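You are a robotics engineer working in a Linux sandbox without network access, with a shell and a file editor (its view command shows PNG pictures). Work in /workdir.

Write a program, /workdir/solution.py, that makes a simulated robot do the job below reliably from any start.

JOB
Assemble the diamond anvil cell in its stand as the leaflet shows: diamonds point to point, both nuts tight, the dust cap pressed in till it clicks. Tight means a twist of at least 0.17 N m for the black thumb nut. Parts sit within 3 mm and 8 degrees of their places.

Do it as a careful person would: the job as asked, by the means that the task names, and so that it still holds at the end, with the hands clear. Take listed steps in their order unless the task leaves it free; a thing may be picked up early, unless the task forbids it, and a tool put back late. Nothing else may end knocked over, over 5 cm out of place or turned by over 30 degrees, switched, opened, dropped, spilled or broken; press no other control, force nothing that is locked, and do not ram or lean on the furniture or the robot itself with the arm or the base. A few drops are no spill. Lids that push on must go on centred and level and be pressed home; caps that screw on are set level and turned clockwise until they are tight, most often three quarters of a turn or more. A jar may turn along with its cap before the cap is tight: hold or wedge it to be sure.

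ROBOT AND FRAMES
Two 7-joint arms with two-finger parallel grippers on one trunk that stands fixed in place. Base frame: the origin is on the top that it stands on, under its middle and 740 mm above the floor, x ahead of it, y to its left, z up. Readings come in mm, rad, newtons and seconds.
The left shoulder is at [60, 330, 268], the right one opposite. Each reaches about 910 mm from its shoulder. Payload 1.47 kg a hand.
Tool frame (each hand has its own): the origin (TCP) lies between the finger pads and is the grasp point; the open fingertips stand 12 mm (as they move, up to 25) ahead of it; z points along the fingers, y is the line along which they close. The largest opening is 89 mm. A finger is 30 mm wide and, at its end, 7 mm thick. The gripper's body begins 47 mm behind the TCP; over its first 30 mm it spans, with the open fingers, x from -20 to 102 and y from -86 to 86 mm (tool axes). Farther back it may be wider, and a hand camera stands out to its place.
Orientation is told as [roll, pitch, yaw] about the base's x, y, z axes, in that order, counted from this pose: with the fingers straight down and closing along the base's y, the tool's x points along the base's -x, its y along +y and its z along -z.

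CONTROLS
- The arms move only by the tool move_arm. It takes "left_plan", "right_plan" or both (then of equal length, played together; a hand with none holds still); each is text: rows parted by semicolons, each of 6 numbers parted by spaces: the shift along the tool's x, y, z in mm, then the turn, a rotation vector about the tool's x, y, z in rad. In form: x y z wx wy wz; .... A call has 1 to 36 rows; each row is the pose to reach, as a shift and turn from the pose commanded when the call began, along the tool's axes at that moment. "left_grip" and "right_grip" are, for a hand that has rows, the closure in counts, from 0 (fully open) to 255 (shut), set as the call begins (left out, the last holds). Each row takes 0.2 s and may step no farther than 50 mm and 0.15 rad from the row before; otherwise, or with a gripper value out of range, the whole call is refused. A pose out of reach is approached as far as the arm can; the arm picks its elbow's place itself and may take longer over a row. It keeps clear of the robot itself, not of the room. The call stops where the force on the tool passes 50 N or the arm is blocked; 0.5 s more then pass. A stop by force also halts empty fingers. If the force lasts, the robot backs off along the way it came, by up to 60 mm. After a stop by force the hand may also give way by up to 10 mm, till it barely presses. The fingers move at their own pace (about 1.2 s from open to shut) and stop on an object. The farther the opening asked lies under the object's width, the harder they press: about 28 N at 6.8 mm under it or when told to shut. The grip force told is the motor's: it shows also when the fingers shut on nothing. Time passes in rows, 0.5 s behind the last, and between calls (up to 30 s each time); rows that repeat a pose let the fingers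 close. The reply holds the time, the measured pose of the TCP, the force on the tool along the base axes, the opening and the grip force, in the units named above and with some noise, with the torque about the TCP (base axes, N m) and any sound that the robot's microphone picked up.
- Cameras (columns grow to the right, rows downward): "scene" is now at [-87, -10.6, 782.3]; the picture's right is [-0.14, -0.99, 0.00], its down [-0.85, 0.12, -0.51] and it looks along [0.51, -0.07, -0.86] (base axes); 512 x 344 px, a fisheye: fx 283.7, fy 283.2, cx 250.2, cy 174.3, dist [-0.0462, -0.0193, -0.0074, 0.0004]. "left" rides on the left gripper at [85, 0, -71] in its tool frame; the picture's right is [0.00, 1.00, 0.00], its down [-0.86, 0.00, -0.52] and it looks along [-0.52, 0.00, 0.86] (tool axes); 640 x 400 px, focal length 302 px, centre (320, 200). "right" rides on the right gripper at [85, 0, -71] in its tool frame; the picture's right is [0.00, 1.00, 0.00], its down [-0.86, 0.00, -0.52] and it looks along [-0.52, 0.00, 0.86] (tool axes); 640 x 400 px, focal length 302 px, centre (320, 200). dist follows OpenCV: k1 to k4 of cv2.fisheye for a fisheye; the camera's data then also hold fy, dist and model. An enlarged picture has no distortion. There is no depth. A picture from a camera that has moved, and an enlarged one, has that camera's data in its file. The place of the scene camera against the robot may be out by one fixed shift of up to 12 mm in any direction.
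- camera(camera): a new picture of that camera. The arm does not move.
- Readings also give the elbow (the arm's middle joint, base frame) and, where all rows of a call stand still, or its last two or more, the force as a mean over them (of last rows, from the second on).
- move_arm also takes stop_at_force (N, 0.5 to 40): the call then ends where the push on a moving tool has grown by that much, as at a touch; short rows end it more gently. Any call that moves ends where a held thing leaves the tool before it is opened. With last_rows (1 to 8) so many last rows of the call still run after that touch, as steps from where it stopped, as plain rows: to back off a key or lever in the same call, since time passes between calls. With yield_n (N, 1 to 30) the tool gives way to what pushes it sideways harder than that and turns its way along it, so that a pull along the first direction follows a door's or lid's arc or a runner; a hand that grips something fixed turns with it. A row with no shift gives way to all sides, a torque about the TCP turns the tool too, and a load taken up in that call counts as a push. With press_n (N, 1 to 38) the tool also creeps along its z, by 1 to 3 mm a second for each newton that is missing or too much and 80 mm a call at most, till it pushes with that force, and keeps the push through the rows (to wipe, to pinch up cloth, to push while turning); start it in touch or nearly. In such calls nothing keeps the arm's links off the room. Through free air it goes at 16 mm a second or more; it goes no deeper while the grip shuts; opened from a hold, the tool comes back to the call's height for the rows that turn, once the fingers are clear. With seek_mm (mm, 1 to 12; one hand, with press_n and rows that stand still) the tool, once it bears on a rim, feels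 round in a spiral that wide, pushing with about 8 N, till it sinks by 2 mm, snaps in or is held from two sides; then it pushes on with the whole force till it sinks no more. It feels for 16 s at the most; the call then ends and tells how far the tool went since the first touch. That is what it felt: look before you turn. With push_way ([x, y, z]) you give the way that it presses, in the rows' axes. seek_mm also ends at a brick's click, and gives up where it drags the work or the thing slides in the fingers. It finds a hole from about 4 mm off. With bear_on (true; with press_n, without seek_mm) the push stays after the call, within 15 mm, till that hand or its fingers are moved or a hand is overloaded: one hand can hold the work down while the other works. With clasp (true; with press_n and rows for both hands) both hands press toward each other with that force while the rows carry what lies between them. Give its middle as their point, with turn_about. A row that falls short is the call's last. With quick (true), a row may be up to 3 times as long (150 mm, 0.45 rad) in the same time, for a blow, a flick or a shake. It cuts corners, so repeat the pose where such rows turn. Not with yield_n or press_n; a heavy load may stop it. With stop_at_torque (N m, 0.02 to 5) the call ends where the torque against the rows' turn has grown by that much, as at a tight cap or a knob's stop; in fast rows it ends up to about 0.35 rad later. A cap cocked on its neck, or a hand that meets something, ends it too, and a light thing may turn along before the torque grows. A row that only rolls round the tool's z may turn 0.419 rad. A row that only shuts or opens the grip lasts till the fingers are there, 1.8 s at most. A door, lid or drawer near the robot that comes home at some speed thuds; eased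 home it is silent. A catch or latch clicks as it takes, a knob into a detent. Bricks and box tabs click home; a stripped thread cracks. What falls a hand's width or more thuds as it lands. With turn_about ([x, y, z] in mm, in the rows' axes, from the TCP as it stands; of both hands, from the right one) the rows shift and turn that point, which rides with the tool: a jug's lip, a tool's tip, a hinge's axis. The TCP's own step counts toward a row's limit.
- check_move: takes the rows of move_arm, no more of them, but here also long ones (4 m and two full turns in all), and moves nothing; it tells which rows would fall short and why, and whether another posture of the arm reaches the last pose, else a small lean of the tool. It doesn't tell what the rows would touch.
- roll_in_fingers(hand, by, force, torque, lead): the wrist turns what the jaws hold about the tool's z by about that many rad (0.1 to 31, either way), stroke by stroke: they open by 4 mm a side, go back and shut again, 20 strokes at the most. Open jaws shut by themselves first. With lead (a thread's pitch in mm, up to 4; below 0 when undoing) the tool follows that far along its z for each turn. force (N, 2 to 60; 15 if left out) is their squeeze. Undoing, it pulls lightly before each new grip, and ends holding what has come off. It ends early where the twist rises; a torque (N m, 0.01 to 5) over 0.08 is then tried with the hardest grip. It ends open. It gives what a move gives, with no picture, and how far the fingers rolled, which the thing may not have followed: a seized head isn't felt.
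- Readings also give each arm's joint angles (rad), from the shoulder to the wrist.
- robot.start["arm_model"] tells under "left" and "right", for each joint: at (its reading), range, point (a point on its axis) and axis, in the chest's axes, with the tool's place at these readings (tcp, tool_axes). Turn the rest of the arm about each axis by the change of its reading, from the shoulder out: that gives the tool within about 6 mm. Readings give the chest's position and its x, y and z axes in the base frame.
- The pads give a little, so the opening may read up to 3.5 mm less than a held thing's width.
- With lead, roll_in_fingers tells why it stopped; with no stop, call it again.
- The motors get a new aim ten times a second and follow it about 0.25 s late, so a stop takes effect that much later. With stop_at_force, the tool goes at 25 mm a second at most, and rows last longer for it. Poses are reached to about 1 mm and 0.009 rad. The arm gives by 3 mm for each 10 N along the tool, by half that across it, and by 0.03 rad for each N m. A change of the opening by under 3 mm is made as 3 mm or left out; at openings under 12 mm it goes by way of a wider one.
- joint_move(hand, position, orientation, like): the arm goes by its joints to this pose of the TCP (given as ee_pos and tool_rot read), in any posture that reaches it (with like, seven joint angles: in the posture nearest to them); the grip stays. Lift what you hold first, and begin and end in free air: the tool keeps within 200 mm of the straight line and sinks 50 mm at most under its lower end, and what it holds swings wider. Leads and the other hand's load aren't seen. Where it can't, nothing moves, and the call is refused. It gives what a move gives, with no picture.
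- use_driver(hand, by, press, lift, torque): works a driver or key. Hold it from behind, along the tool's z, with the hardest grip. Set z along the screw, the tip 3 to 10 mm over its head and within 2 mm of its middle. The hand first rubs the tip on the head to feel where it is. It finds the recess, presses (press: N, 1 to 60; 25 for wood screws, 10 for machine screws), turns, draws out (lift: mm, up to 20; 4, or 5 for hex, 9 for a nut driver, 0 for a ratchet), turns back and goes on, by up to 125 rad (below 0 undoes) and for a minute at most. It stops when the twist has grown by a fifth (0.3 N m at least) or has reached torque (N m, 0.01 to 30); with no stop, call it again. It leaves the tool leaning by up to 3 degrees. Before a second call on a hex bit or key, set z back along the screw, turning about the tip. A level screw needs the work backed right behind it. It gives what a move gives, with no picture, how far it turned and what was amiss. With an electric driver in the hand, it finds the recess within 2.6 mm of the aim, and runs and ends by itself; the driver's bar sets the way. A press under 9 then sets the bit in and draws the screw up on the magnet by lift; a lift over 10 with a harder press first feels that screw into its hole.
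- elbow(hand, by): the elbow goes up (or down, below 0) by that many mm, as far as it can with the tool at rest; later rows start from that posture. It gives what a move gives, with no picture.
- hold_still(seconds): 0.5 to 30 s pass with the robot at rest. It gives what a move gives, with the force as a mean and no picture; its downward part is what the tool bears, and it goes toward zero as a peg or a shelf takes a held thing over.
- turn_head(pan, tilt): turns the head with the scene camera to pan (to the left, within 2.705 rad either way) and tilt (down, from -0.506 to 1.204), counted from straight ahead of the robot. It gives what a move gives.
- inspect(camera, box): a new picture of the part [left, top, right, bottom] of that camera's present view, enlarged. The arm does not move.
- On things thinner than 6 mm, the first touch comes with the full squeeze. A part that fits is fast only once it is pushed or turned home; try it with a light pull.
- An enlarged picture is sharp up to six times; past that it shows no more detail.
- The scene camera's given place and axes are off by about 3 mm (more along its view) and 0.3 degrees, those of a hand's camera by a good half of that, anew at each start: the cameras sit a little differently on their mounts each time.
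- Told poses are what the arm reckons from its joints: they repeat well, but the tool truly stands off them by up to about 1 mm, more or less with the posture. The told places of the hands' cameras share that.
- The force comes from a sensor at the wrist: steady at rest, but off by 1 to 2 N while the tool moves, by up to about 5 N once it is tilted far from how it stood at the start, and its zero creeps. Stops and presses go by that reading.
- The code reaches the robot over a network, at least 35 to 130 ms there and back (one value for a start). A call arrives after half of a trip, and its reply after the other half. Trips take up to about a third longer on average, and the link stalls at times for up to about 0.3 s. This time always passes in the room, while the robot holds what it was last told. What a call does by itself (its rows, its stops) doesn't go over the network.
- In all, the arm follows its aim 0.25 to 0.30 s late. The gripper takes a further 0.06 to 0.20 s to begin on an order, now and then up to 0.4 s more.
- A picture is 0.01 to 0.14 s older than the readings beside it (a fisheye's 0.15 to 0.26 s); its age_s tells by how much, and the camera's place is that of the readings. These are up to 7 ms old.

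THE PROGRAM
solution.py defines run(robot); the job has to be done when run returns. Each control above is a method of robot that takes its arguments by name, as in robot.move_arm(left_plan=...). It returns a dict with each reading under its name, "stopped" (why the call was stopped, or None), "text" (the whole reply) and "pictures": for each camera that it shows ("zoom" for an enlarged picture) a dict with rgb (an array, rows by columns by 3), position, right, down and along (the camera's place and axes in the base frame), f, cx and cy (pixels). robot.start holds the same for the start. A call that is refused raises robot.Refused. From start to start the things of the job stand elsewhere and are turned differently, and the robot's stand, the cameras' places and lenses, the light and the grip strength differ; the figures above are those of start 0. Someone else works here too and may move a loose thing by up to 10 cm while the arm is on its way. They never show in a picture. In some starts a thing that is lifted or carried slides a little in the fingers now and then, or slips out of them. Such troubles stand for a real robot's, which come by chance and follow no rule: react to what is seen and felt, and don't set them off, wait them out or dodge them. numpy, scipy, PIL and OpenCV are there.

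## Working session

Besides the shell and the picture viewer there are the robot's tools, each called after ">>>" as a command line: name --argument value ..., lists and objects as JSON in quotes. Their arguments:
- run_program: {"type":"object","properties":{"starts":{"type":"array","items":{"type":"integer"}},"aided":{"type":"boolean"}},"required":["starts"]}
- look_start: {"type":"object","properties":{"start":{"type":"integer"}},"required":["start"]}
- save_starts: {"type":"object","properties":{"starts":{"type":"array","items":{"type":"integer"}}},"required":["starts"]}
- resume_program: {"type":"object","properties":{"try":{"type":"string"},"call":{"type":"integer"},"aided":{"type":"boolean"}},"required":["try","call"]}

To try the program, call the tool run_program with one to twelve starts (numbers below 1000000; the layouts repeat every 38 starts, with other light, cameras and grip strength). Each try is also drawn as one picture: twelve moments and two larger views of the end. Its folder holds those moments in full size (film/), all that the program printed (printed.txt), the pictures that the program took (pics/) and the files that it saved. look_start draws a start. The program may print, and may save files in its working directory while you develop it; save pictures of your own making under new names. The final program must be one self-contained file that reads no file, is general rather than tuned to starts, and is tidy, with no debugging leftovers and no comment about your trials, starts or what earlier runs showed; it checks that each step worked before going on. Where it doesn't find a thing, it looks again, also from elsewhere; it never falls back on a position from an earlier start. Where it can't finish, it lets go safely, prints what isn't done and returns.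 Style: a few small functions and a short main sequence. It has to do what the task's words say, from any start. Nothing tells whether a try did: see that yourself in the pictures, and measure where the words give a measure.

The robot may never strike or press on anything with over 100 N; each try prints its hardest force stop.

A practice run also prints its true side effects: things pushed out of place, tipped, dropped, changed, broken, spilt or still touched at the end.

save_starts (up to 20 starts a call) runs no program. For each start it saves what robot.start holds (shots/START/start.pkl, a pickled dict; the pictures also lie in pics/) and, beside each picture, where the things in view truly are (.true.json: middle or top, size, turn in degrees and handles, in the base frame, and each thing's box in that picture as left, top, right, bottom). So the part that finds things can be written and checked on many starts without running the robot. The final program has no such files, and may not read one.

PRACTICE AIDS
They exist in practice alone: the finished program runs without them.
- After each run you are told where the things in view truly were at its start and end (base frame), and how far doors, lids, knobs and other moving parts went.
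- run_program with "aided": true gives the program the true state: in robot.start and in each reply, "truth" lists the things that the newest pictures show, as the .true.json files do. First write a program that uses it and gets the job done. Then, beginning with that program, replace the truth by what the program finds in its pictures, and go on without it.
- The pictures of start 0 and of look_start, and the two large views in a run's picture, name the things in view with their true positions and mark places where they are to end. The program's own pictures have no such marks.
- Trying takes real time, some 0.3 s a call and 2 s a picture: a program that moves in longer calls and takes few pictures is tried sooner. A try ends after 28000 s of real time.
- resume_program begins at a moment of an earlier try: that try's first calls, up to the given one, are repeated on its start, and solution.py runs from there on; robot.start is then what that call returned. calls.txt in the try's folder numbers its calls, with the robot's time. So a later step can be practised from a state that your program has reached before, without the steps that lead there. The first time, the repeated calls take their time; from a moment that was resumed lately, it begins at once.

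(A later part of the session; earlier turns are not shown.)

>>> run_program --starts '[152,153,154,155,156,157,158,159,160,161,164,165]' --aided true

```text
start 152: the program ran to its end; ended at 2306 s after 1061 calls; force stops 0; side effects: none; picture: runs/050_start152/film.png
truly, at the start (base frame, mm): blue loading stand middle [307.0, -47.0, 13.0], turned -21.0 degrees; studded platen middle [245.0, 227.0, 38.0], turned 2.0 degrees; drilled platen middle [254.0, 141.0, 14.0], turned -177.0 degrees; diamond anvil middle [344.0, -237.0, 18.0], turned 89.0 degrees; copper gasket ring middle [268.0, -243.0, 15.0], turned -58.0 degrees; guide pin middle [401.0, -189.0, 38.0], turned 89.0 degrees; blue spring stack middle [450.0, -151.0, 5.0], turned -3.0 degrees; guide pin middle [400.0, -237.0, 38.0], turned 89.0 degrees; blue spring stack middle [358.0, -296.0, 13.0], turned 104.0 degrees; black thumb nut middle [444.0, -359.0, 9.0], turned -132.0 degrees; black thumb nut middle [444.0, -313.0, 9.0], turned 9.0 degrees; anvil cell leaflet middle [599.0, -12.0, 133.0], turned -90.0 degrees; anvil board middle [336.0, -261.0, 11.0], turned -91.0 degrees; lint-free cloth middle [358.0, -584.0, 111.0], its own corners [[453.0, -649.0, 111.0], [424.0, -495.0, 112.0], [269.0, -521.0, 113.0], [298.0, -675.0, 111.0]], 100% lying open; sponge middle [552.0, -588.0, 126.0]; platen board middle [355.0, 136.0, 4.0], turned -87.0 degrees
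truly, at the end (base frame, mm): blue loading stand middle [307.0, -47.0, 13.0], turned -21.0 degrees; studded platen middle [307.0, -47.0, 57.0], turned -21.0 degrees; drilled platen middle [308.0, -47.0, 71.0], turned 158.0 degrees; diamond anvil middle [308.0, -47.0, 60.0], turned 47.0 degrees; guide pin middle [329.0, -38.0, 52.0], turned -144.0 degrees; blue spring stack middle [339.0, -59.0, 82.0], turned -95.0 degrees; guide pin middle [286.0, -56.0, 52.0], turned -36.0 degrees; blue spring stack middle [275.0, -34.0, 82.0], turned -104.0 degrees; black thumb nut middle [339.0, -59.0, 94.0], turned -131.0 degrees; black thumb nut middle [276.0, -35.0, 94.0], turned 18.0 degrees; red dust cap middle [308.0, -47.0, 81.0], turned -34.0 degrees; lint-free cloth middle [358.0, -584.0, 111.0], its own corners [[453.0, -649.0, 111.0], [424.0, -495.0, 112.0], [269.0, -521.0, 113.0], [298.0, -675.0, 111.0]], 100% lying open; sponge middle [552.0, -588.0, 126.0]; blue lab t-shirt middle [530.0, 350.0, 48.0], its own corners (two of the hem, then the upper outer ends) [[523.0, 444.0, 8.0], [549.0, 340.0, 6.0], [402.0, 432.0, 16.0], [591.0, 419.0, 5.0]], the middle of its top edge [497.0, 240.0, 8.0], 12% lying open; laundry basket middle [508.0, 342.0, 45.0], turned 179.0 degrees; platen board middle [355.0, 136.0, 4.0], turned -87.0 degrees

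start 153: the program ran to its end; ended at 2267 s after 1111 calls; force stops 0; side effects: none; picture: runs/050_start153/film.png
truly, at the start (base frame, mm): blue loading stand middle [344.0, 4.0, 13.0], turned -6.0 degrees; diamond anvil middle [326.0, -166.0, 16.0], turned 90.0 degrees; studded platen middle [377.0, 152.0, 46.0], turned 90.0 degrees; drilled platen middle [208.0, 127.0, 12.0], turned -99.0 degrees; diamond anvil middle [326.0, -214.0, 18.0], turned 90.0 degrees; copper gasket ring middle [207.0, -127.0, 7.0], turned 134.0 degrees; guide pin middle [382.0, -166.0, 38.0], turned 90.0 degrees; guide pin middle [382.0, -214.0, 38.0], turned 90.0 degrees; blue spring stack middle [428.0, -231.0, 7.0], turned -94.0 degrees; black thumb nut middle [382.0, -262.0, 16.0], turned 90.0 degrees; black thumb nut middle [406.0, -107.0, 8.0], turned -166.0 degrees; anvil board middle [318.0, -238.0, 11.0], turned -90.0 degrees; anvil cell leaflet middle [568.0, -3.0, 133.0], turned -92.0 degrees; platen board middle [319.0, 152.0, 4.0], turned -90.0 degrees; sponge middle [538.0, -563.0, 126.0]; lint-free cloth middle [344.0, -561.0, 111.0], its own corners [[439.0, -625.0, 111.0], [409.0, -471.0, 112.0], [254.0, -499.0, 113.0], [284.0, -653.0, 111.0]], 100% lying open
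truly, at the end (base frame, mm): blue loading stand middle [344.0, 4.0, 13.0], turned -6.0 degrees; studded platen middle [344.0, 5.0, 57.0], turned 174.0 degrees; drilled platen middle [345.0, 5.0, 71.0], turned -6.0 degrees; diamond anvil middle [345.0, 5.0, 60.0], turned 58.0 degrees; guide pin middle [363.0, 20.0, 52.0], turned 108.0 degrees; blue spring stack middle [311.0, 9.0, 82.0], turned 129.0 degrees; guide pin middle [327.0, -10.0, 52.0], turned -171.0 degrees; blue spring stack middle [379.0, 1.0, 82.0], turned 149.0 degrees; black thumb nut middle [378.0, 1.0, 94.0], turned 76.0 degrees; black thumb nut middle [311.0, 8.0, 94.0], turned 110.0 degrees; red dust cap middle [345.0, 5.0, 81.0], turned 159.0 degrees; lint-free cloth middle [344.0, -561.0, 111.0], its own corners [[439.0, -625.0, 111.0], [409.0, -471.0, 112.0], [254.0, -499.0, 113.0], [284.0, -653.0, 111.0]], 100% lying open; sponge middle [538.0, -563.0, 126.0]; blue lab t-shirt middle [507.0, 375.0, 48.0], its own corners (two of the hem, then the upper outer ends) [[499.0, 469.0, 8.0], [526.0, 364.0, 6.0], [377.0, 455.0, 16.0], [567.0, 444.0, 5.0]], the middle of its top edge [474.0, 264.0, 8.0], 12% lying open; laundry basket middle [484.0, 367.0, 45.0], turned 180.0 degrees; platen board middle [319.0, 152.0, 4.0], turned -90.0 degrees

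start 154: the program ran to its end; ended at 3120 s after 1440 calls; force stops 0; side effects: dac anvil0 on the floor; dac anvil1 on the floor; picture: runs/050_start154/film.png
truly, at the start (base frame, mm): blue loading stand middle [203.0, -51.0, 13.0], turned 19.0 degrees; brass rocker middle [150.0, -150.0, 11.0], turned 9.0 degrees; studded platen middle [275.0, 156.0, 46.0], turned -88.0 degrees; drilled platen middle [177.0, 176.0, 12.0], turned 41.0 degrees; copper gasket ring middle [156.0, -210.0, 15.0], turned 3.0 degrees; guide pin middle [317.0, -193.0, 38.0], turned 84.0 degrees; blue spring stack middle [363.0, -294.0, 5.0], turned 154.0 degrees; guide pin middle [312.0, -241.0, 38.0], turned 84.0 degrees; black thumb nut middle [349.0, -369.0, 8.0], turned -84.0 degrees; anvil cell leaflet middle [520.0, -81.0, 133.0], turned -89.0 degrees; sponge middle [433.0, -604.0, 126.0]; sponge middle [543.0, -614.0, 126.0]; lint-free cloth middle [241.0, -583.0, 111.0], its own corners [[329.0, -656.0, 111.0], [314.0, -499.0, 112.0], [157.0, -512.0, 113.0], [172.0, -668.0, 111.0]], 100% lying open; anvil board middle [246.0, -259.0, 11.0], turned -96.0 degrees; platen board middle [293.0, 118.0, 4.0], turned -94.0 degrees
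truly, at the end (base frame, mm):

start 155: the program ran to its end; ended at 2691 s after 1286 calls; force stops 0; side effects: none; picture: runs/050_start155/film.png
truly, at the start (base frame, mm): blue loading stand middle [352.0, -5.0, 13.0], turned -103.0 degrees; diamond anvil middle [324.0, -119.0, 8.0], turned 49.0 degrees; studded platen middle [301.0, 171.0, 46.0], turned 70.0 degrees; drilled platen middle [188.0, 115.0, 14.0], turned 151.0 degrees; copper gasket ring middle [279.0, -231.0, 15.0], turned 87.0 degrees; guide pin middle [367.0, -158.0, 38.0], turned 91.0 degrees; blue spring stack middle [412.0, -288.0, 9.0], turned -82.0 degrees; guide pin middle [368.0, -206.0, 38.0], turned 91.0 degrees; blue spring stack middle [416.0, -324.0, 5.0], turned 1.0 degrees; black thumb nut middle [321.0, -316.0, 16.0], turned 110.0 degrees; black thumb nut middle [371.0, -121.0, 10.0], turned 2.0 degrees; anvil cell leaflet middle [587.0, 17.0, 133.0], turned -89.0 degrees; platen board middle [285.0, 165.0, 4.0], turned -83.0 degrees; blue lab t-shirt middle [481.0, 386.0, 48.0], its own corners (two of the hem, then the upper outer ends) [[472.0, 479.0, 8.0], [501.0, 375.0, 6.0], [350.0, 463.0, 16.0], [540.0, 456.0, 5.0]], the middle of its top edge [451.0, 274.0, 8.0], 12% lying open; laundry basket middle [459.0, 377.0, 45.0], turned -179.0 degrees; anvil board middle [305.0, -231.0, 11.0], turned -89.0 degrees
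truly, at the end (base frame, mm): blue loading stand middle [352.0, -5.0, 13.0], turned -103.0 degrees; brass rocker middle [353.0, -4.0, 33.0], turned -93.0 degrees; studded platen middle [352.0, -4.0, 57.0], turned 77.0 degrees; drilled platen middle [352.0, -4.0, 71.0], turned 76.0 degrees; diamond anvil middle [353.0, -4.0, 60.0], turned 148.0 degrees; guide pin middle [340.0, 16.0, 52.0], turned 104.0 degrees; blue spring stack middle [360.0, 29.0, 82.0], turned 165.0 degrees; guide pin middle [365.0, -24.0, 52.0], turned 139.0 degrees; blue spring stack middle [345.0, -38.0, 82.0], turned 144.0 degrees; black thumb nut middle [345.0, -38.0, 94.0], turned -158.0 degrees; black thumb nut middle [360.0, 29.0, 94.0], turned -122.0 degrees; red dust cap middle [352.0, -4.0, 81.0], turned 73.0 degrees; lint-free cloth middle [337.0, -554.0, 111.0], its own corners [[433.0, -616.0, 111.0], [399.0, -462.0, 112.0], [245.0, -493.0, 113.0], [279.0, -646.0, 111.0]], 100% lying open; blue lab t-shirt middle [481.0, 386.0, 48.0], its own corners (two of the hem, then the upper outer ends) [[472.0, 479.0, 8.0], [501.0, 375.0, 6.0], [350.0, 463.0, 16.0], [540.0, 456.0, 5.0]], the middle of its top edge [451.0, 274.0, 8.0], 12% lying open; sponge middle [530.0, -552.0, 126.0]; laundry basket middle [459.0, 377.0, 45.0], turned -179.0 degrees

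start 156: the program ran to its end; ended at 2213 s after 1087 calls; force stops 0; side effects: none; picture: runs/050_start156/film.png
truly, at the start (base frame, mm): blue loading stand middle [263.0, -98.0, 13.0], turned 2.0 degrees; brass rocker middle [168.0, -203.0, 14.0], turned -92.0 degrees; studded platen middle [334.0, 72.0, 46.0], turned -59.0 degrees; drilled platen middle [188.0, 37.0, 14.0], turned 77.0 degrees; copper gasket ring middle [235.0, -233.0, 15.0], turned -156.0 degrees; guide pin middle [331.0, -217.0, 38.0], turned 88.0 degrees; guide pin middle [329.0, -265.0, 38.0], turned 88.0 degrees; blue spring stack middle [335.0, -350.0, 13.0], turned -25.0 degrees; black thumb nut middle [374.0, -278.0, 9.0], turned 139.0 degrees; black thumb nut middle [366.0, -200.0, 16.0], turned -121.0 degrees; anvil cell leaflet middle [535.0, -41.0, 133.0], turned -91.0 degrees; sponge middle [473.0, -619.0, 126.0]; lint-free cloth middle [280.0, -611.0, 111.0], its own corners [[373.0, -678.0, 111.0], [347.0, -523.0, 112.0], [192.0, -546.0, 113.0], [217.0, -701.0, 111.0]], 100% lying open; sponge middle [583.0, -623.0, 126.0]; platen board middle [281.0, 98.0, 4.0], turned -94.0 degrees; anvil board middle [264.0, -287.0, 11.0], turned -92.0 degrees
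truly, at the end (base frame, mm): blue loading stand middle [262.0, -96.0, 19.0], turned 2.0 degrees; brass rocker middle [263.0, -93.0, 39.0], turned -132.0 degrees; diamond anvil middle [228.0, -149.0, 8.0], turned -27.0 degrees; studded platen middle [263.0, -90.0, 63.0], turned 2.0 degrees; drilled platen middle [188.0, 37.0, 14.0], turned 77.0 degrees; diamond anvil middle [273.0, -263.0, 18.0], turned 88.0 degrees; copper gasket ring middle [235.0, -233.0, 15.0], turned -156.0 degrees; guide pin middle [331.0, -217.0, 38.0], turned 88.0 degrees; blue spring stack middle [245.0, -337.0, 13.0], turned 56.0 degrees; guide pin middle [329.0, -265.0, 38.0], turned 88.0 degrees; blue spring stack middle [335.0, -350.0, 13.0], turned -25.0 degrees; black thumb nut middle [374.0, -278.0, 9.0], turned 139.0 degrees; black thumb nut middle [366.0, -200.0, 16.0], turned -121.0 degrees; red dust cap middle [189.0, -368.0, 17.0], turned 5.0 degrees; lint-free cloth middle [280.0, -611.0, 111.0], its own corners [[373.0, -678.0, 111.0], [347.0, -523.0, 112.0], [192.0, -546.0, 113.0], [217.0, -701.0, 111.0]], 100% lying open; sponge middle [473.0, -619.0, 126.0]

start 157: the program ran to its end; ended at 2189 s after 1020 calls; force stops 0; side effects: none; picture: runs/050_start157/film.png
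truly, at the start (base frame, mm): blue loading stand middle [326.0, -126.0, 13.0], turned -130.0 degrees; diamond anvil middle [294.0, -257.0, 16.0], turned 87.0 degrees; studded platen middle [366.0, 75.0, 46.0], turned -166.0 degrees; drilled platen middle [220.0, 55.0, 14.0], turned 27.0 degrees; diamond anvil middle [291.0, -305.0, 18.0], turned 87.0 degrees; copper gasket ring middle [300.0, -343.0, 15.0], turned -32.0 degrees; guide pin middle [350.0, -260.0, 38.0], turned 87.0 degrees; blue spring stack middle [389.0, -316.0, 9.0], turned 92.0 degrees; guide pin middle [347.0, -308.0, 38.0], turned 87.0 degrees; blue spring stack middle [294.0, -410.0, 13.0], turned -106.0 degrees; black thumb nut middle [386.0, -409.0, 9.0], turned 130.0 degrees; black thumb nut middle [400.0, -360.0, 12.0], turned 90.0 degrees; sponge middle [483.0, -665.0, 126.0]; anvil cell leaflet middle [541.0, -136.0, 133.0], turned -92.0 degrees; lint-free cloth middle [290.0, -652.0, 111.0], its own corners [[381.0, -722.0, 111.0], [359.0, -566.0, 112.0], [203.0, -585.0, 113.0], [225.0, -741.0, 111.0]], 100% lying open; sponge middle [593.0, -671.0, 126.0]
truly, at the end (base frame, mm): blue loading stand middle [326.0, -126.0, 13.0], turned -130.0 degrees; brass rocker middle [327.0, -126.0, 33.0], turned -73.0 degrees; studded platen middle [327.0, -126.0, 57.0], turned 50.0 degrees; drilled platen middle [327.0, -126.0, 71.0], turned -131.0 degrees; guide pin middle [325.0, -103.0, 52.0], turned 97.0 degrees; blue spring stack middle [349.0, -100.0, 82.0], turned -26.0 degrees; guide pin middle [329.0, -149.0, 52.0], turned -115.0 degrees; blue spring stack middle [304.0, -152.0, 82.0], turned -55.0 degrees; black thumb nut middle [349.0, -100.0, 94.0], turned 154.0 degrees; black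 thumb nut middle [305.0, -152.0, 94.0], turned 38.0 degrees; red dust cap middle [327.0, -126.0, 81.0], turned 135.0 degrees; lint-free cloth middle [290.0, -652.0, 111.0], its own corners [[381.0, -722.0, 111.0], [359.0, -566.0, 112.0], [203.0, -585.0, 113.0], [225.0, -741.0, 111.0]], 100% lying open; blue lab t-shirt middle [503.0, 274.0, 48.0], its own corners (two of the hem, then the upper outer ends) [[500.0, 368.0, 8.0], [521.0, 262.0, 6.0], [378.0, 361.0, 16.0], [567.0, 339.0, 5.0]], the middle of its top edge [464.0, 165.0, 8.0], 12% lying open; sponge middle [483.0, -665.0, 126.0]; laundry basket middle [480.0, 267.0, 45.0], turned 177.0 degrees; anvil board middle [282.0, -328.0, 11.0], turned -93.0 degrees

start 158: the program ran to its end; ended at 1952 s after 1000 calls; force stops 0; side effects: none; picture: runs/050_start158/film.png
truly, at the start (base frame, mm): blue loading stand middle [275.0, -48.0, 13.0], turned 38.0 degrees; brass rocker middle [287.0, -170.0, 14.0], turned -31.0 degrees; diamond anvil middle [307.0, -207.0, 16.0], turned 142.0 degrees; studded platen middle [346.0, 142.0, 46.0], turned 100.0 degrees; drilled platen middle [270.0, 152.0, 14.0], turned 117.0 degrees; diamond anvil middle [357.0, -237.0, 18.0], turned 97.0 degrees; guide pin middle [406.0, -182.0, 38.0], turned 97.0 degrees; blue spring stack middle [464.0, -264.0, 7.0], turned -68.0 degrees; guide pin middle [412.0, -230.0, 38.0], turned 97.0 degrees; blue spring stack middle [396.0, -136.0, 5.0], turned 78.0 degrees; black thumb nut middle [381.0, -342.0, 16.0], turned 34.0 degrees; black thumb nut middle [457.0, -340.0, 16.0], turned 178.0 degrees; lint-free cloth middle [387.0, -574.0, 111.0], its own corners [[486.0, -633.0, 111.0], [447.0, -481.0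, 112.0], [294.0, -517.0, 113.0], [333.0, -669.0, 111.0]], 100% lying open; sponge middle [581.0, -566.0, 126.0]; anvil board middle [352.0, -262.0, 11.0], turned -83.0 degrees; anvil cell leaflet middle [615.0, -30.0, 133.0], turned -86.0 degrees
truly, at the end (base frame, mm): blue loading stand middle [277.0, -47.0, 21.0], turned 38.0 degrees; brass rocker middle [280.0, -45.0, 41.0], turned -37.0 degrees; studded platen middle [282.0, -43.0, 65.0], turned 38.0 degrees; drilled platen middle [269.0, 152.0, 14.0], turned 117.0 degrees; diamond anvil middle [357.0, -237.0, 18.0], turned 97.0 degrees; copper gasket ring middle [269.0, -278.0, 15.0], turned -126.0 degrees; guide pin middle [406.0, -182.0, 38.0], turned 97.0 degrees; guide pin middle [412.0, -230.0, 38.0], turned 97.0 degrees; blue spring stack middle [396.0, -136.0, 5.0], turned 78.0 degrees; black thumb nut middle [381.0, -342.0, 16.0], turned 34.0 degrees; red dust cap middle [280.0, -336.0, 17.0], turned 177.0 degrees; lint-free cloth middle [387.0, -574.0, 111.0], its own corners [[486.0, -633.0, 111.0], [447.0, -481.0, 112.0], [294.0, -517.0, 113.0], [333.0, -669.0, 111.0]], 100% lying open; blue lab t-shirt middle [497.0, 369.0, 48.0], its own corners (two of the hem, then the upper outer ends) [[484.0, 463.0, 8.0], [517.0, 360.0, 6.0], [364.0, 442.0, 16.0], [553.0, 442.0, 5.0]], the middle of its top edge [471.0, 257.0, 8.0], 12% lying open; laundry basket middle [475.0, 360.0, 45.0], turned -177.0 degrees; sponge middle [581.0, -566.0, 126.0]; platen board middle [289.0, 133.0, 4.0], turned -80.0 degrees

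start 159: the program ran to its end; ended at 3241 s after 1647 calls; force stops 0; side effects: none; picture: runs/050_start159/film.png
truly, at the start (base frame, mm): blue loading stand middle [335.0, -44.0, 13.0], turned -16.0 degrees; brass rocker middle [233.0, -223.0, 14.0], turned -2.0 degrees; studded platen middle [381.0, 83.0, 46.0], turned 166.0 degrees; drilled platen middle [272.0, 159.0, 14.0], turned -147.0 degrees; copper gasket ring middle [229.0, -164.0, 13.0], turned 45.0 degrees; guide pin middle [398.0, -181.0, 38.0], turned 88.0 degrees; blue spring stack middle [409.0, -158.0, 13.0], turned 175.0 degrees; guide pin middle [396.0, -229.0, 38.0], turned 88.0 degrees; black thumb nut middle [368.0, -301.0, 16.0], turned -14.0 degrees; black thumb nut middle [439.0, -330.0, 9.0], turned -65.0 degrees; anvil cell leaflet middle [567.0, -61.0, 133.0], turned -95.0 degrees; sponge middle [542.0, -583.0, 126.0]; lint-free cloth middle [348.0, -575.0, 111.0], its own corners [[441.0, -642.0, 111.0], [415.0, -487.0, 112.0], [260.0, -510.0, 113.0], [286.0, -665.0, 111.0]], 100% lying open; sponge middle [652.0, -586.0, 126.0]; platen board middle [326.0, 147.0, 4.0], turned -92.0 degrees; anvil board middle [331.0, -251.0, 11.0], turned -92.0 degrees
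truly, at the end (base frame, mm): blue loading stand middle [335.0, -44.0, 13.0], turned -16.0 degrees; studded platen middle [335.0, -44.0, 57.0], turned -16.0 degrees; drilled platen middle [336.0, -43.0, 71.0], turned -16.0 degrees; guide pin middle [356.0, -32.0, 52.0], turned -150.0 degrees; guide pin middle [315.0, -55.0, 52.0], turned 180.0 degrees; blue spring stack middle [303.0, -34.0, 82.0], turned -79.0 degrees; black thumb nut middle [368.0, -53.0, 94.0], turned -6.0 degrees; black thumb nut middle [303.0, -35.0, 94.0], turned -12.0 degrees; red dust cap middle [336.0, -43.0, 81.0], turned 26.0 degrees; lint-free cloth middle [348.0, -575.0, 111.0], its own corners [[441.0, -642.0, 111.0], [415.0, -487.0, 112.0], [260.0, -510.0, 113.0], [286.0, -665.0, 111.0]], 100% lying open; sponge middle [542.0, -583.0, 126.0]; blue lab t-shirt middle [537.0, 356.0, 48.0], its own corners (two of the hem, then the upper outer ends) [[532.0, 450.0, 8.0], [556.0, 345.0, 6.0], [410.0, 440.0, 16.0], [599.0, 424.0, 5.0]], the middle of its top edge [501.0, 246.0, 8.0], 12% lying open; laundry basket middle [514.0, 349.0, 45.0], turned 178.0 degrees; platen board middle [326.0, 147.0, 4.0], turned -92.0 degrees; lint-free cloth middle [343.0, -775.0, 111.0], its own corners [[427.0, -852.0, 114.0], [420.0, -695.0, 111.0], [263.0, -699.0, 112.0], [270.0, -857.0, 111.0]], 100% lying open; sponge middle [652.0, -586.0, 126.0]

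start 160: the program ran to its end; ended at 2633 s after 1219 calls; force stops 0; side effects: none; picture: runs/050_start160/film.png
truly, at the start (base frame, mm): blue loading stand middle [307.0, -45.0, 13.0], turned -176.0 degrees; diamond anvil middle [287.0, -167.0, 8.0], turned 173.0 degrees; studded platen middle [366.0, 147.0, 46.0], turned 147.0 degrees; drilled platen middle [212.0, 129.0, 14.0], turned -150.0 degrees; diamond anvil middle [279.0, -254.0, 18.0], turned 84.0 degrees; copper gasket ring middle [188.0, -213.0, 15.0], turned 64.0 degrees; guide pin middle [339.0, -212.0, 38.0], turned 84.0 degrees; blue spring stack middle [366.0, -388.0, 7.0], turned -115.0 degrees; guide pin middle [335.0, -260.0, 38.0], turned 84.0 degrees; blue spring stack middle [319.0, -171.0, 5.0], turned -161.0 degrees; black thumb nut middle [351.0, -296.0, 16.0], turned 82.0 degrees; black thumb nut middle [325.0, -355.0, 16.0], turned 84.0 degrees; anvil cell leaflet middle [537.0, -116.0, 133.0], turned -88.0 degrees; anvil board middle [269.0, -277.0, 11.0], turned -96.0 degrees; lint-free cloth middle [263.0, -601.0, 111.0], its own corners [[351.0, -674.0, 111.0], [336.0, -518.0, 112.0], [179.0, -530.0, 113.0], [194.0, -687.0, 111.0]], 100% lying open; sponge middle [455.0, -622.0, 126.0]
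truly, at the end (base frame, mm): blue loading stand middle [307.0, -45.0, 13.0], turned -176.0 degrees; brass rocker middle [307.0, -45.0, 33.0], turned 44.0 degrees; studded platen middle [307.0, -45.0, 57.0], turned -176.0 degrees; drilled platen middle [308.0, -44.0, 71.0], turned -177.0 degrees; diamond anvil middle [307.0, -44.0, 60.0], turned 73.0 degrees; guide pin middle [323.0, -27.0, 52.0], turned 169.0 degrees; blue spring stack middle [273.0, -46.0, 82.0], turned 72.0 degrees; guide pin middle [292.0, -62.0, 52.0], turned -41.0 degrees; blue spring stack middle [341.0, -43.0, 82.0], turned 29.0 degrees; black thumb nut middle [273.0, -47.0, 94.0], turned -40.0 degrees; black thumb nut middle [341.0, -43.0, 94.0], turned 88.0 degrees; red dust cap middle [308.0, -44.0, 81.0], turned 5.0 degrees; lint-free cloth middle [263.0, -601.0, 111.0], its own corners [[351.0, -674.0, 111.0], [336.0, -518.0, 112.0], [179.0, -530.0, 113.0], [194.0, -687.0, 111.0]], 100% lying open; sponge middle [455.0, -622.0, 126.0]; blue lab t-shirt middle [516.0, 314.0, 48.0], its own corners (two of the hem, then the upper outer ends) [[517.0, 409.0, 8.0], [534.0, 302.0, 6.0], [395.0, 407.0, 16.0], [583.0, 377.0, 5.0]], the middle of its top edge [473.0, 207.0, 8.0], 12% lying open; laundry basket middle [493.0, 309.0, 45.0], turned 174.0 degrees

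start 161: the program ran to its end; ended at 2083 s after 968 calls; force stops 0; side effects: none; picture: runs/050_start161/film.png
truly, at the start (base frame, mm): blue loading stand middle [342.0, -96.0, 13.0], turned 50.0 degrees; brass rocker middle [224.0, -203.0, 10.0], turned -8.0 degrees; diamond anvil middle [280.0, -203.0, 8.0], turned -118.0 degrees; studded platen middle [199.0, 151.0, 46.0], turned 11.0 degrees; drilled platen middle [204.0, 21.0, 13.0], turned -4.0 degrees; diamond anvil middle [271.0, -292.0, 18.0], turned 84.0 degrees; copper gasket ring middle [271.0, -240.0, 15.0], turned 162.0 degrees; guide pin middle [331.0, -250.0, 38.0], turned 84.0 degrees; blue spring stack middle [361.0, -429.0, 5.0], turned -101.0 degrees; guide pin middle [326.0, -297.0, 38.0], turned 84.0 degrees; blue spring stack middle [236.0, -404.0, 13.0], turned 51.0 degrees; black thumb nut middle [361.0, -285.0, 16.0], turned -78.0 degrees; black thumb nut middle [283.0, -353.0, 16.0], turned 37.0 degrees; anvil cell leaflet middle [539.0, -109.0, 133.0], turned -95.0 degrees; lint-free cloth middle [253.0, -639.0, 111.0], its own corners [[341.0, -712.0, 111.0], [327.0, -556.0, 112.0], [170.0, -568.0, 113.0], [184.0, -724.0, 111.0]], 100% lying open; platen board middle [293.0, 84.0, 4.0], turned -94.0 degrees
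truly, at the end (base frame, mm): blue loading stand middle [342.0, -96.0, 13.0], turned 50.0 degrees; studded platen middle [343.0, -96.0, 57.0], turned -130.0 degrees; drilled platen middle [343.0, -95.0, 71.0], turned 50.0 degrees; guide pin middle [341.0, -72.0, 52.0], turned 121.0 degrees; blue spring stack middle [320.0, -121.0, 82.0], turned -80.0 degrees; guide pin middle [345.0, -119.0, 52.0], turned 95.0 degrees; blue spring stack middle [365.0, -70.0, 82.0], turned 55.0 degrees; black thumb nut middle [365.0, -70.0, 94.0], turned -137.0 degrees; black thumb nut middle [321.0, -122.0, 94.0], turned 74.0 degrees; red dust cap middle [343.0, -95.0, 81.0], turned -170.0 degrees; lint-free cloth middle [253.0, -639.0, 111.0], its own corners [[341.0, -712.0, 111.0], [327.0, -556.0, 112.0], [170.0, -568.0, 113.0], [184.0, -724.0, 111.0]], 100% lying open; sponge middle [446.0, -661.0, 126.0]; blue lab t-shirt middle [510.0, 276.0, 48.0], its own corners (two of the hem, then the upper outer ends) [[512.0, 370.0, 8.0], [528.0, 264.0, 6.0], [389.0, 369.0, 16.0], [577.0, 339.0, 5.0]], the middle of its top edge [466.0, 169.0, 8.0], 12% lying open; laundry basket middle [487.0, 270.0, 45.0], turned 174.0 degrees; sponge middle [555.0, -672.0, 126.0]; platen board middle [293.0, 84.0, 4.0], turned -94.0 degrees

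start 164: the program ran to its end; ended at 2161 s after 1012 calls; force stops 0; side effects: none; picture: runs/050_start164/film.png
truly, at the start (base frame, mm): blue loading stand middle [261.0, 15.0, 13.0], turned 179.0 degrees; brass rocker middle [224.0, -183.0, 14.0], turned -154.0 degrees; diamond anvil middle [279.0, -245.0, 16.0], turned -179.0 degrees; studded platen middle [321.0, 176.0, 46.0], turned -162.0 degrees; drilled platen middle [191.0, 181.0, 14.0], turned -44.0 degrees; diamond anvil middle [321.0, -198.0, 18.0], turned 95.0 degrees; copper gasket ring middle [206.0, -121.0, 11.0], turned -87.0 degrees; guide pin middle [373.0, -145.0, 38.0], turned 95.0 degrees; guide pin middle [377.0, -193.0, 38.0], turned 95.0 degrees; blue spring stack middle [434.0, -304.0, 7.0], turned -91.0 degrees; black thumb nut middle [331.0, -123.0, 16.0], turned 0.0 degrees; black thumb nut middle [433.0, -251.0, 8.0], turned 53.0 degrees; anvil board middle [316.0, -222.0, 11.0], turned -85.0 degrees; anvil cell leaflet middle [544.0, 42.0, 133.0], turned -87.0 degrees; sponge middle [564.0, -526.0, 126.0]; lint-free cloth middle [371.0, -542.0, 111.0], its own corners [[471.0, -597.0, 111.0], [427.0, -446.0, 112.0], [275.0, -488.0, 113.0], [319.0, -639.0, 111.0]], 100% lying open
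truly, at the end (base frame, mm): blue loading stand middle [261.0, 15.0, 13.0], turned 179.0 degrees; studded platen middle [261.0, 16.0, 57.0], turned 179.0 degrees; drilled platen middle [262.0, 16.0, 71.0], turned -2.0 degrees; diamond anvil middle [262.0, 16.0, 60.0], turned 66.0 degrees; guide pin middle [279.0, 32.0, 52.0], turned 164.0 degrees; blue spring stack middle [296.0, 15.0, 82.0], turned 51.0 degrees; guide pin middle [245.0, 0.0, 52.0], turned -154.0 degrees; blue spring stack middle [227.0, 18.0, 82.0], turned 118.0 degrees; black thumb nut middle [227.0, 17.0, 94.0], turned -150.0 degrees; black thumb nut middle [295.0, 15.0, 94.0], turned 63.0 degrees; red dust cap middle [262.0, 16.0, 81.0], turned 105.0 degrees; lint-free cloth middle [371.0, -542.0, 111.0], its own corners [[471.0, -597.0, 111.0], [427.0, -446.0, 112.0], [275.0, -488.0, 113.0], [319.0, -639.0, 111.0]], 100% lying open; blue lab t-shirt middle [448.0, 405.0, 48.0], its own corners (two of the hem, then the upper outer ends) [[431.0, 498.0, 8.0], [467.0, 397.0, 6.0], [311.0, 473.0, 16.0], [501.0, 480.0, 5.0]], the middle of its top edge [425.0, 292.0, 8.0], 12% lying open; laundry basket middle [426.0, 395.0, 45.0], turned -175.0 degrees; sponge middle [564.0, -526.0, 126.0]; platen board middle [294.0, 177.0, 4.0], turned -82.0 degrees

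start 165: the program ran to its end; ended at 2286 s after 1095 calls; force stops 0; side effects: none; picture: runs/050_start165/film.png
truly, at the start (base frame, mm): blue loading stand middle [265.0, -94.0, 13.0], turned 103.0 degrees; studded platen middle [329.0, 92.0, 46.0], turned 122.0 degrees; drilled platen middle [198.0, 59.0, 14.0], turned 138.0 degrees; copper gasket ring middle [216.0, -303.0, 15.0], turned 83.0 degrees; guide pin middle [335.0, -244.0, 38.0], turned 83.0 degrees; blue spring stack middle [316.0, -427.0, 5.0], turned -153.0 degrees; guide pin middle [330.0, -292.0, 38.0], turned 83.0 degrees; blue spring stack middle [330.0, -209.0, 8.0], turned 151.0 degrees; black thumb nut middle [375.0, -335.0, 8.0], turned 78.0 degrees; black thumb nut middle [363.0, -393.0, 9.0], turned -61.0 degrees; sponge middle [445.0, -657.0, 126.0]; lint-free cloth middle [253.0, -633.0, 111.0], its own corners [[340.0, -707.0, 111.0], [327.0, -550.0, 112.0], [170.0, -561.0, 113.0], [183.0, -717.0, 111.0]], 100% lying open; sponge middle [554.0, -669.0, 126.0]; anvil cell leaflet middle [538.0, -146.0, 133.0], turned -98.0 degrees; anvil board middle [264.0, -309.0, 11.0], turned -97.0 degrees; platen board middle [285.0, 79.0, 4.0], turned -92.0 degrees
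truly, at the end (base frame, mm): blue loading stand middle [265.0, -95.0, 13.0], turned 103.0 degrees; brass rocker middle [266.0, -95.0, 33.0], turned -78.0 degrees; studded platen middle [265.0, -94.0, 57.0], turned 102.0 degrees; drilled platen middle [266.0, -94.0, 71.0], turned 102.0 degrees; guide pin middle [285.0, -107.0, 52.0], turned 117.0 degrees; blue spring stack middle [258.0, -61.0, 82.0], turned -155.0 degrees; guide pin middle [246.0, -82.0, 52.0], turned -157.0 degrees; blue spring stack middle [273.0, -127.0, 82.0], turned 18.0 degrees; black thumb nut middle [273.0, -128.0, 94.0], turned 140.0 degrees; black thumb nut middle [258.0, -61.0, 94.0], turned -85.0 degrees; red dust cap middle [266.0, -94.0, 81.0], turned -145.0 degrees; lint-free cloth middle [253.0, -633.0, 111.0], its own corners [[340.0, -707.0, 111.0], [327.0, -550.0, 112.0], [170.0, -561.0, 113.0], [183.0, -717.0, 111.0]], 100% lying open; sponge middle [445.0, -657.0, 126.0]; blue lab t-shirt middle [520.0, 279.0, 48.0], its own corners (two of the hem, then the upper outer ends) [[523.0, 374.0, 8.0], [538.0, 267.0, 6.0], [401.0, 374.0, 16.0], [587.0, 341.0, 5.0]], the middle of its top edge [475.0, 173.0, 8.0], 12% lying open; laundry basket middle [497.0, 274.0, 45.0], turned 173.0 degrees; sponge middle [554.0, -669.0, 126.0]
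```

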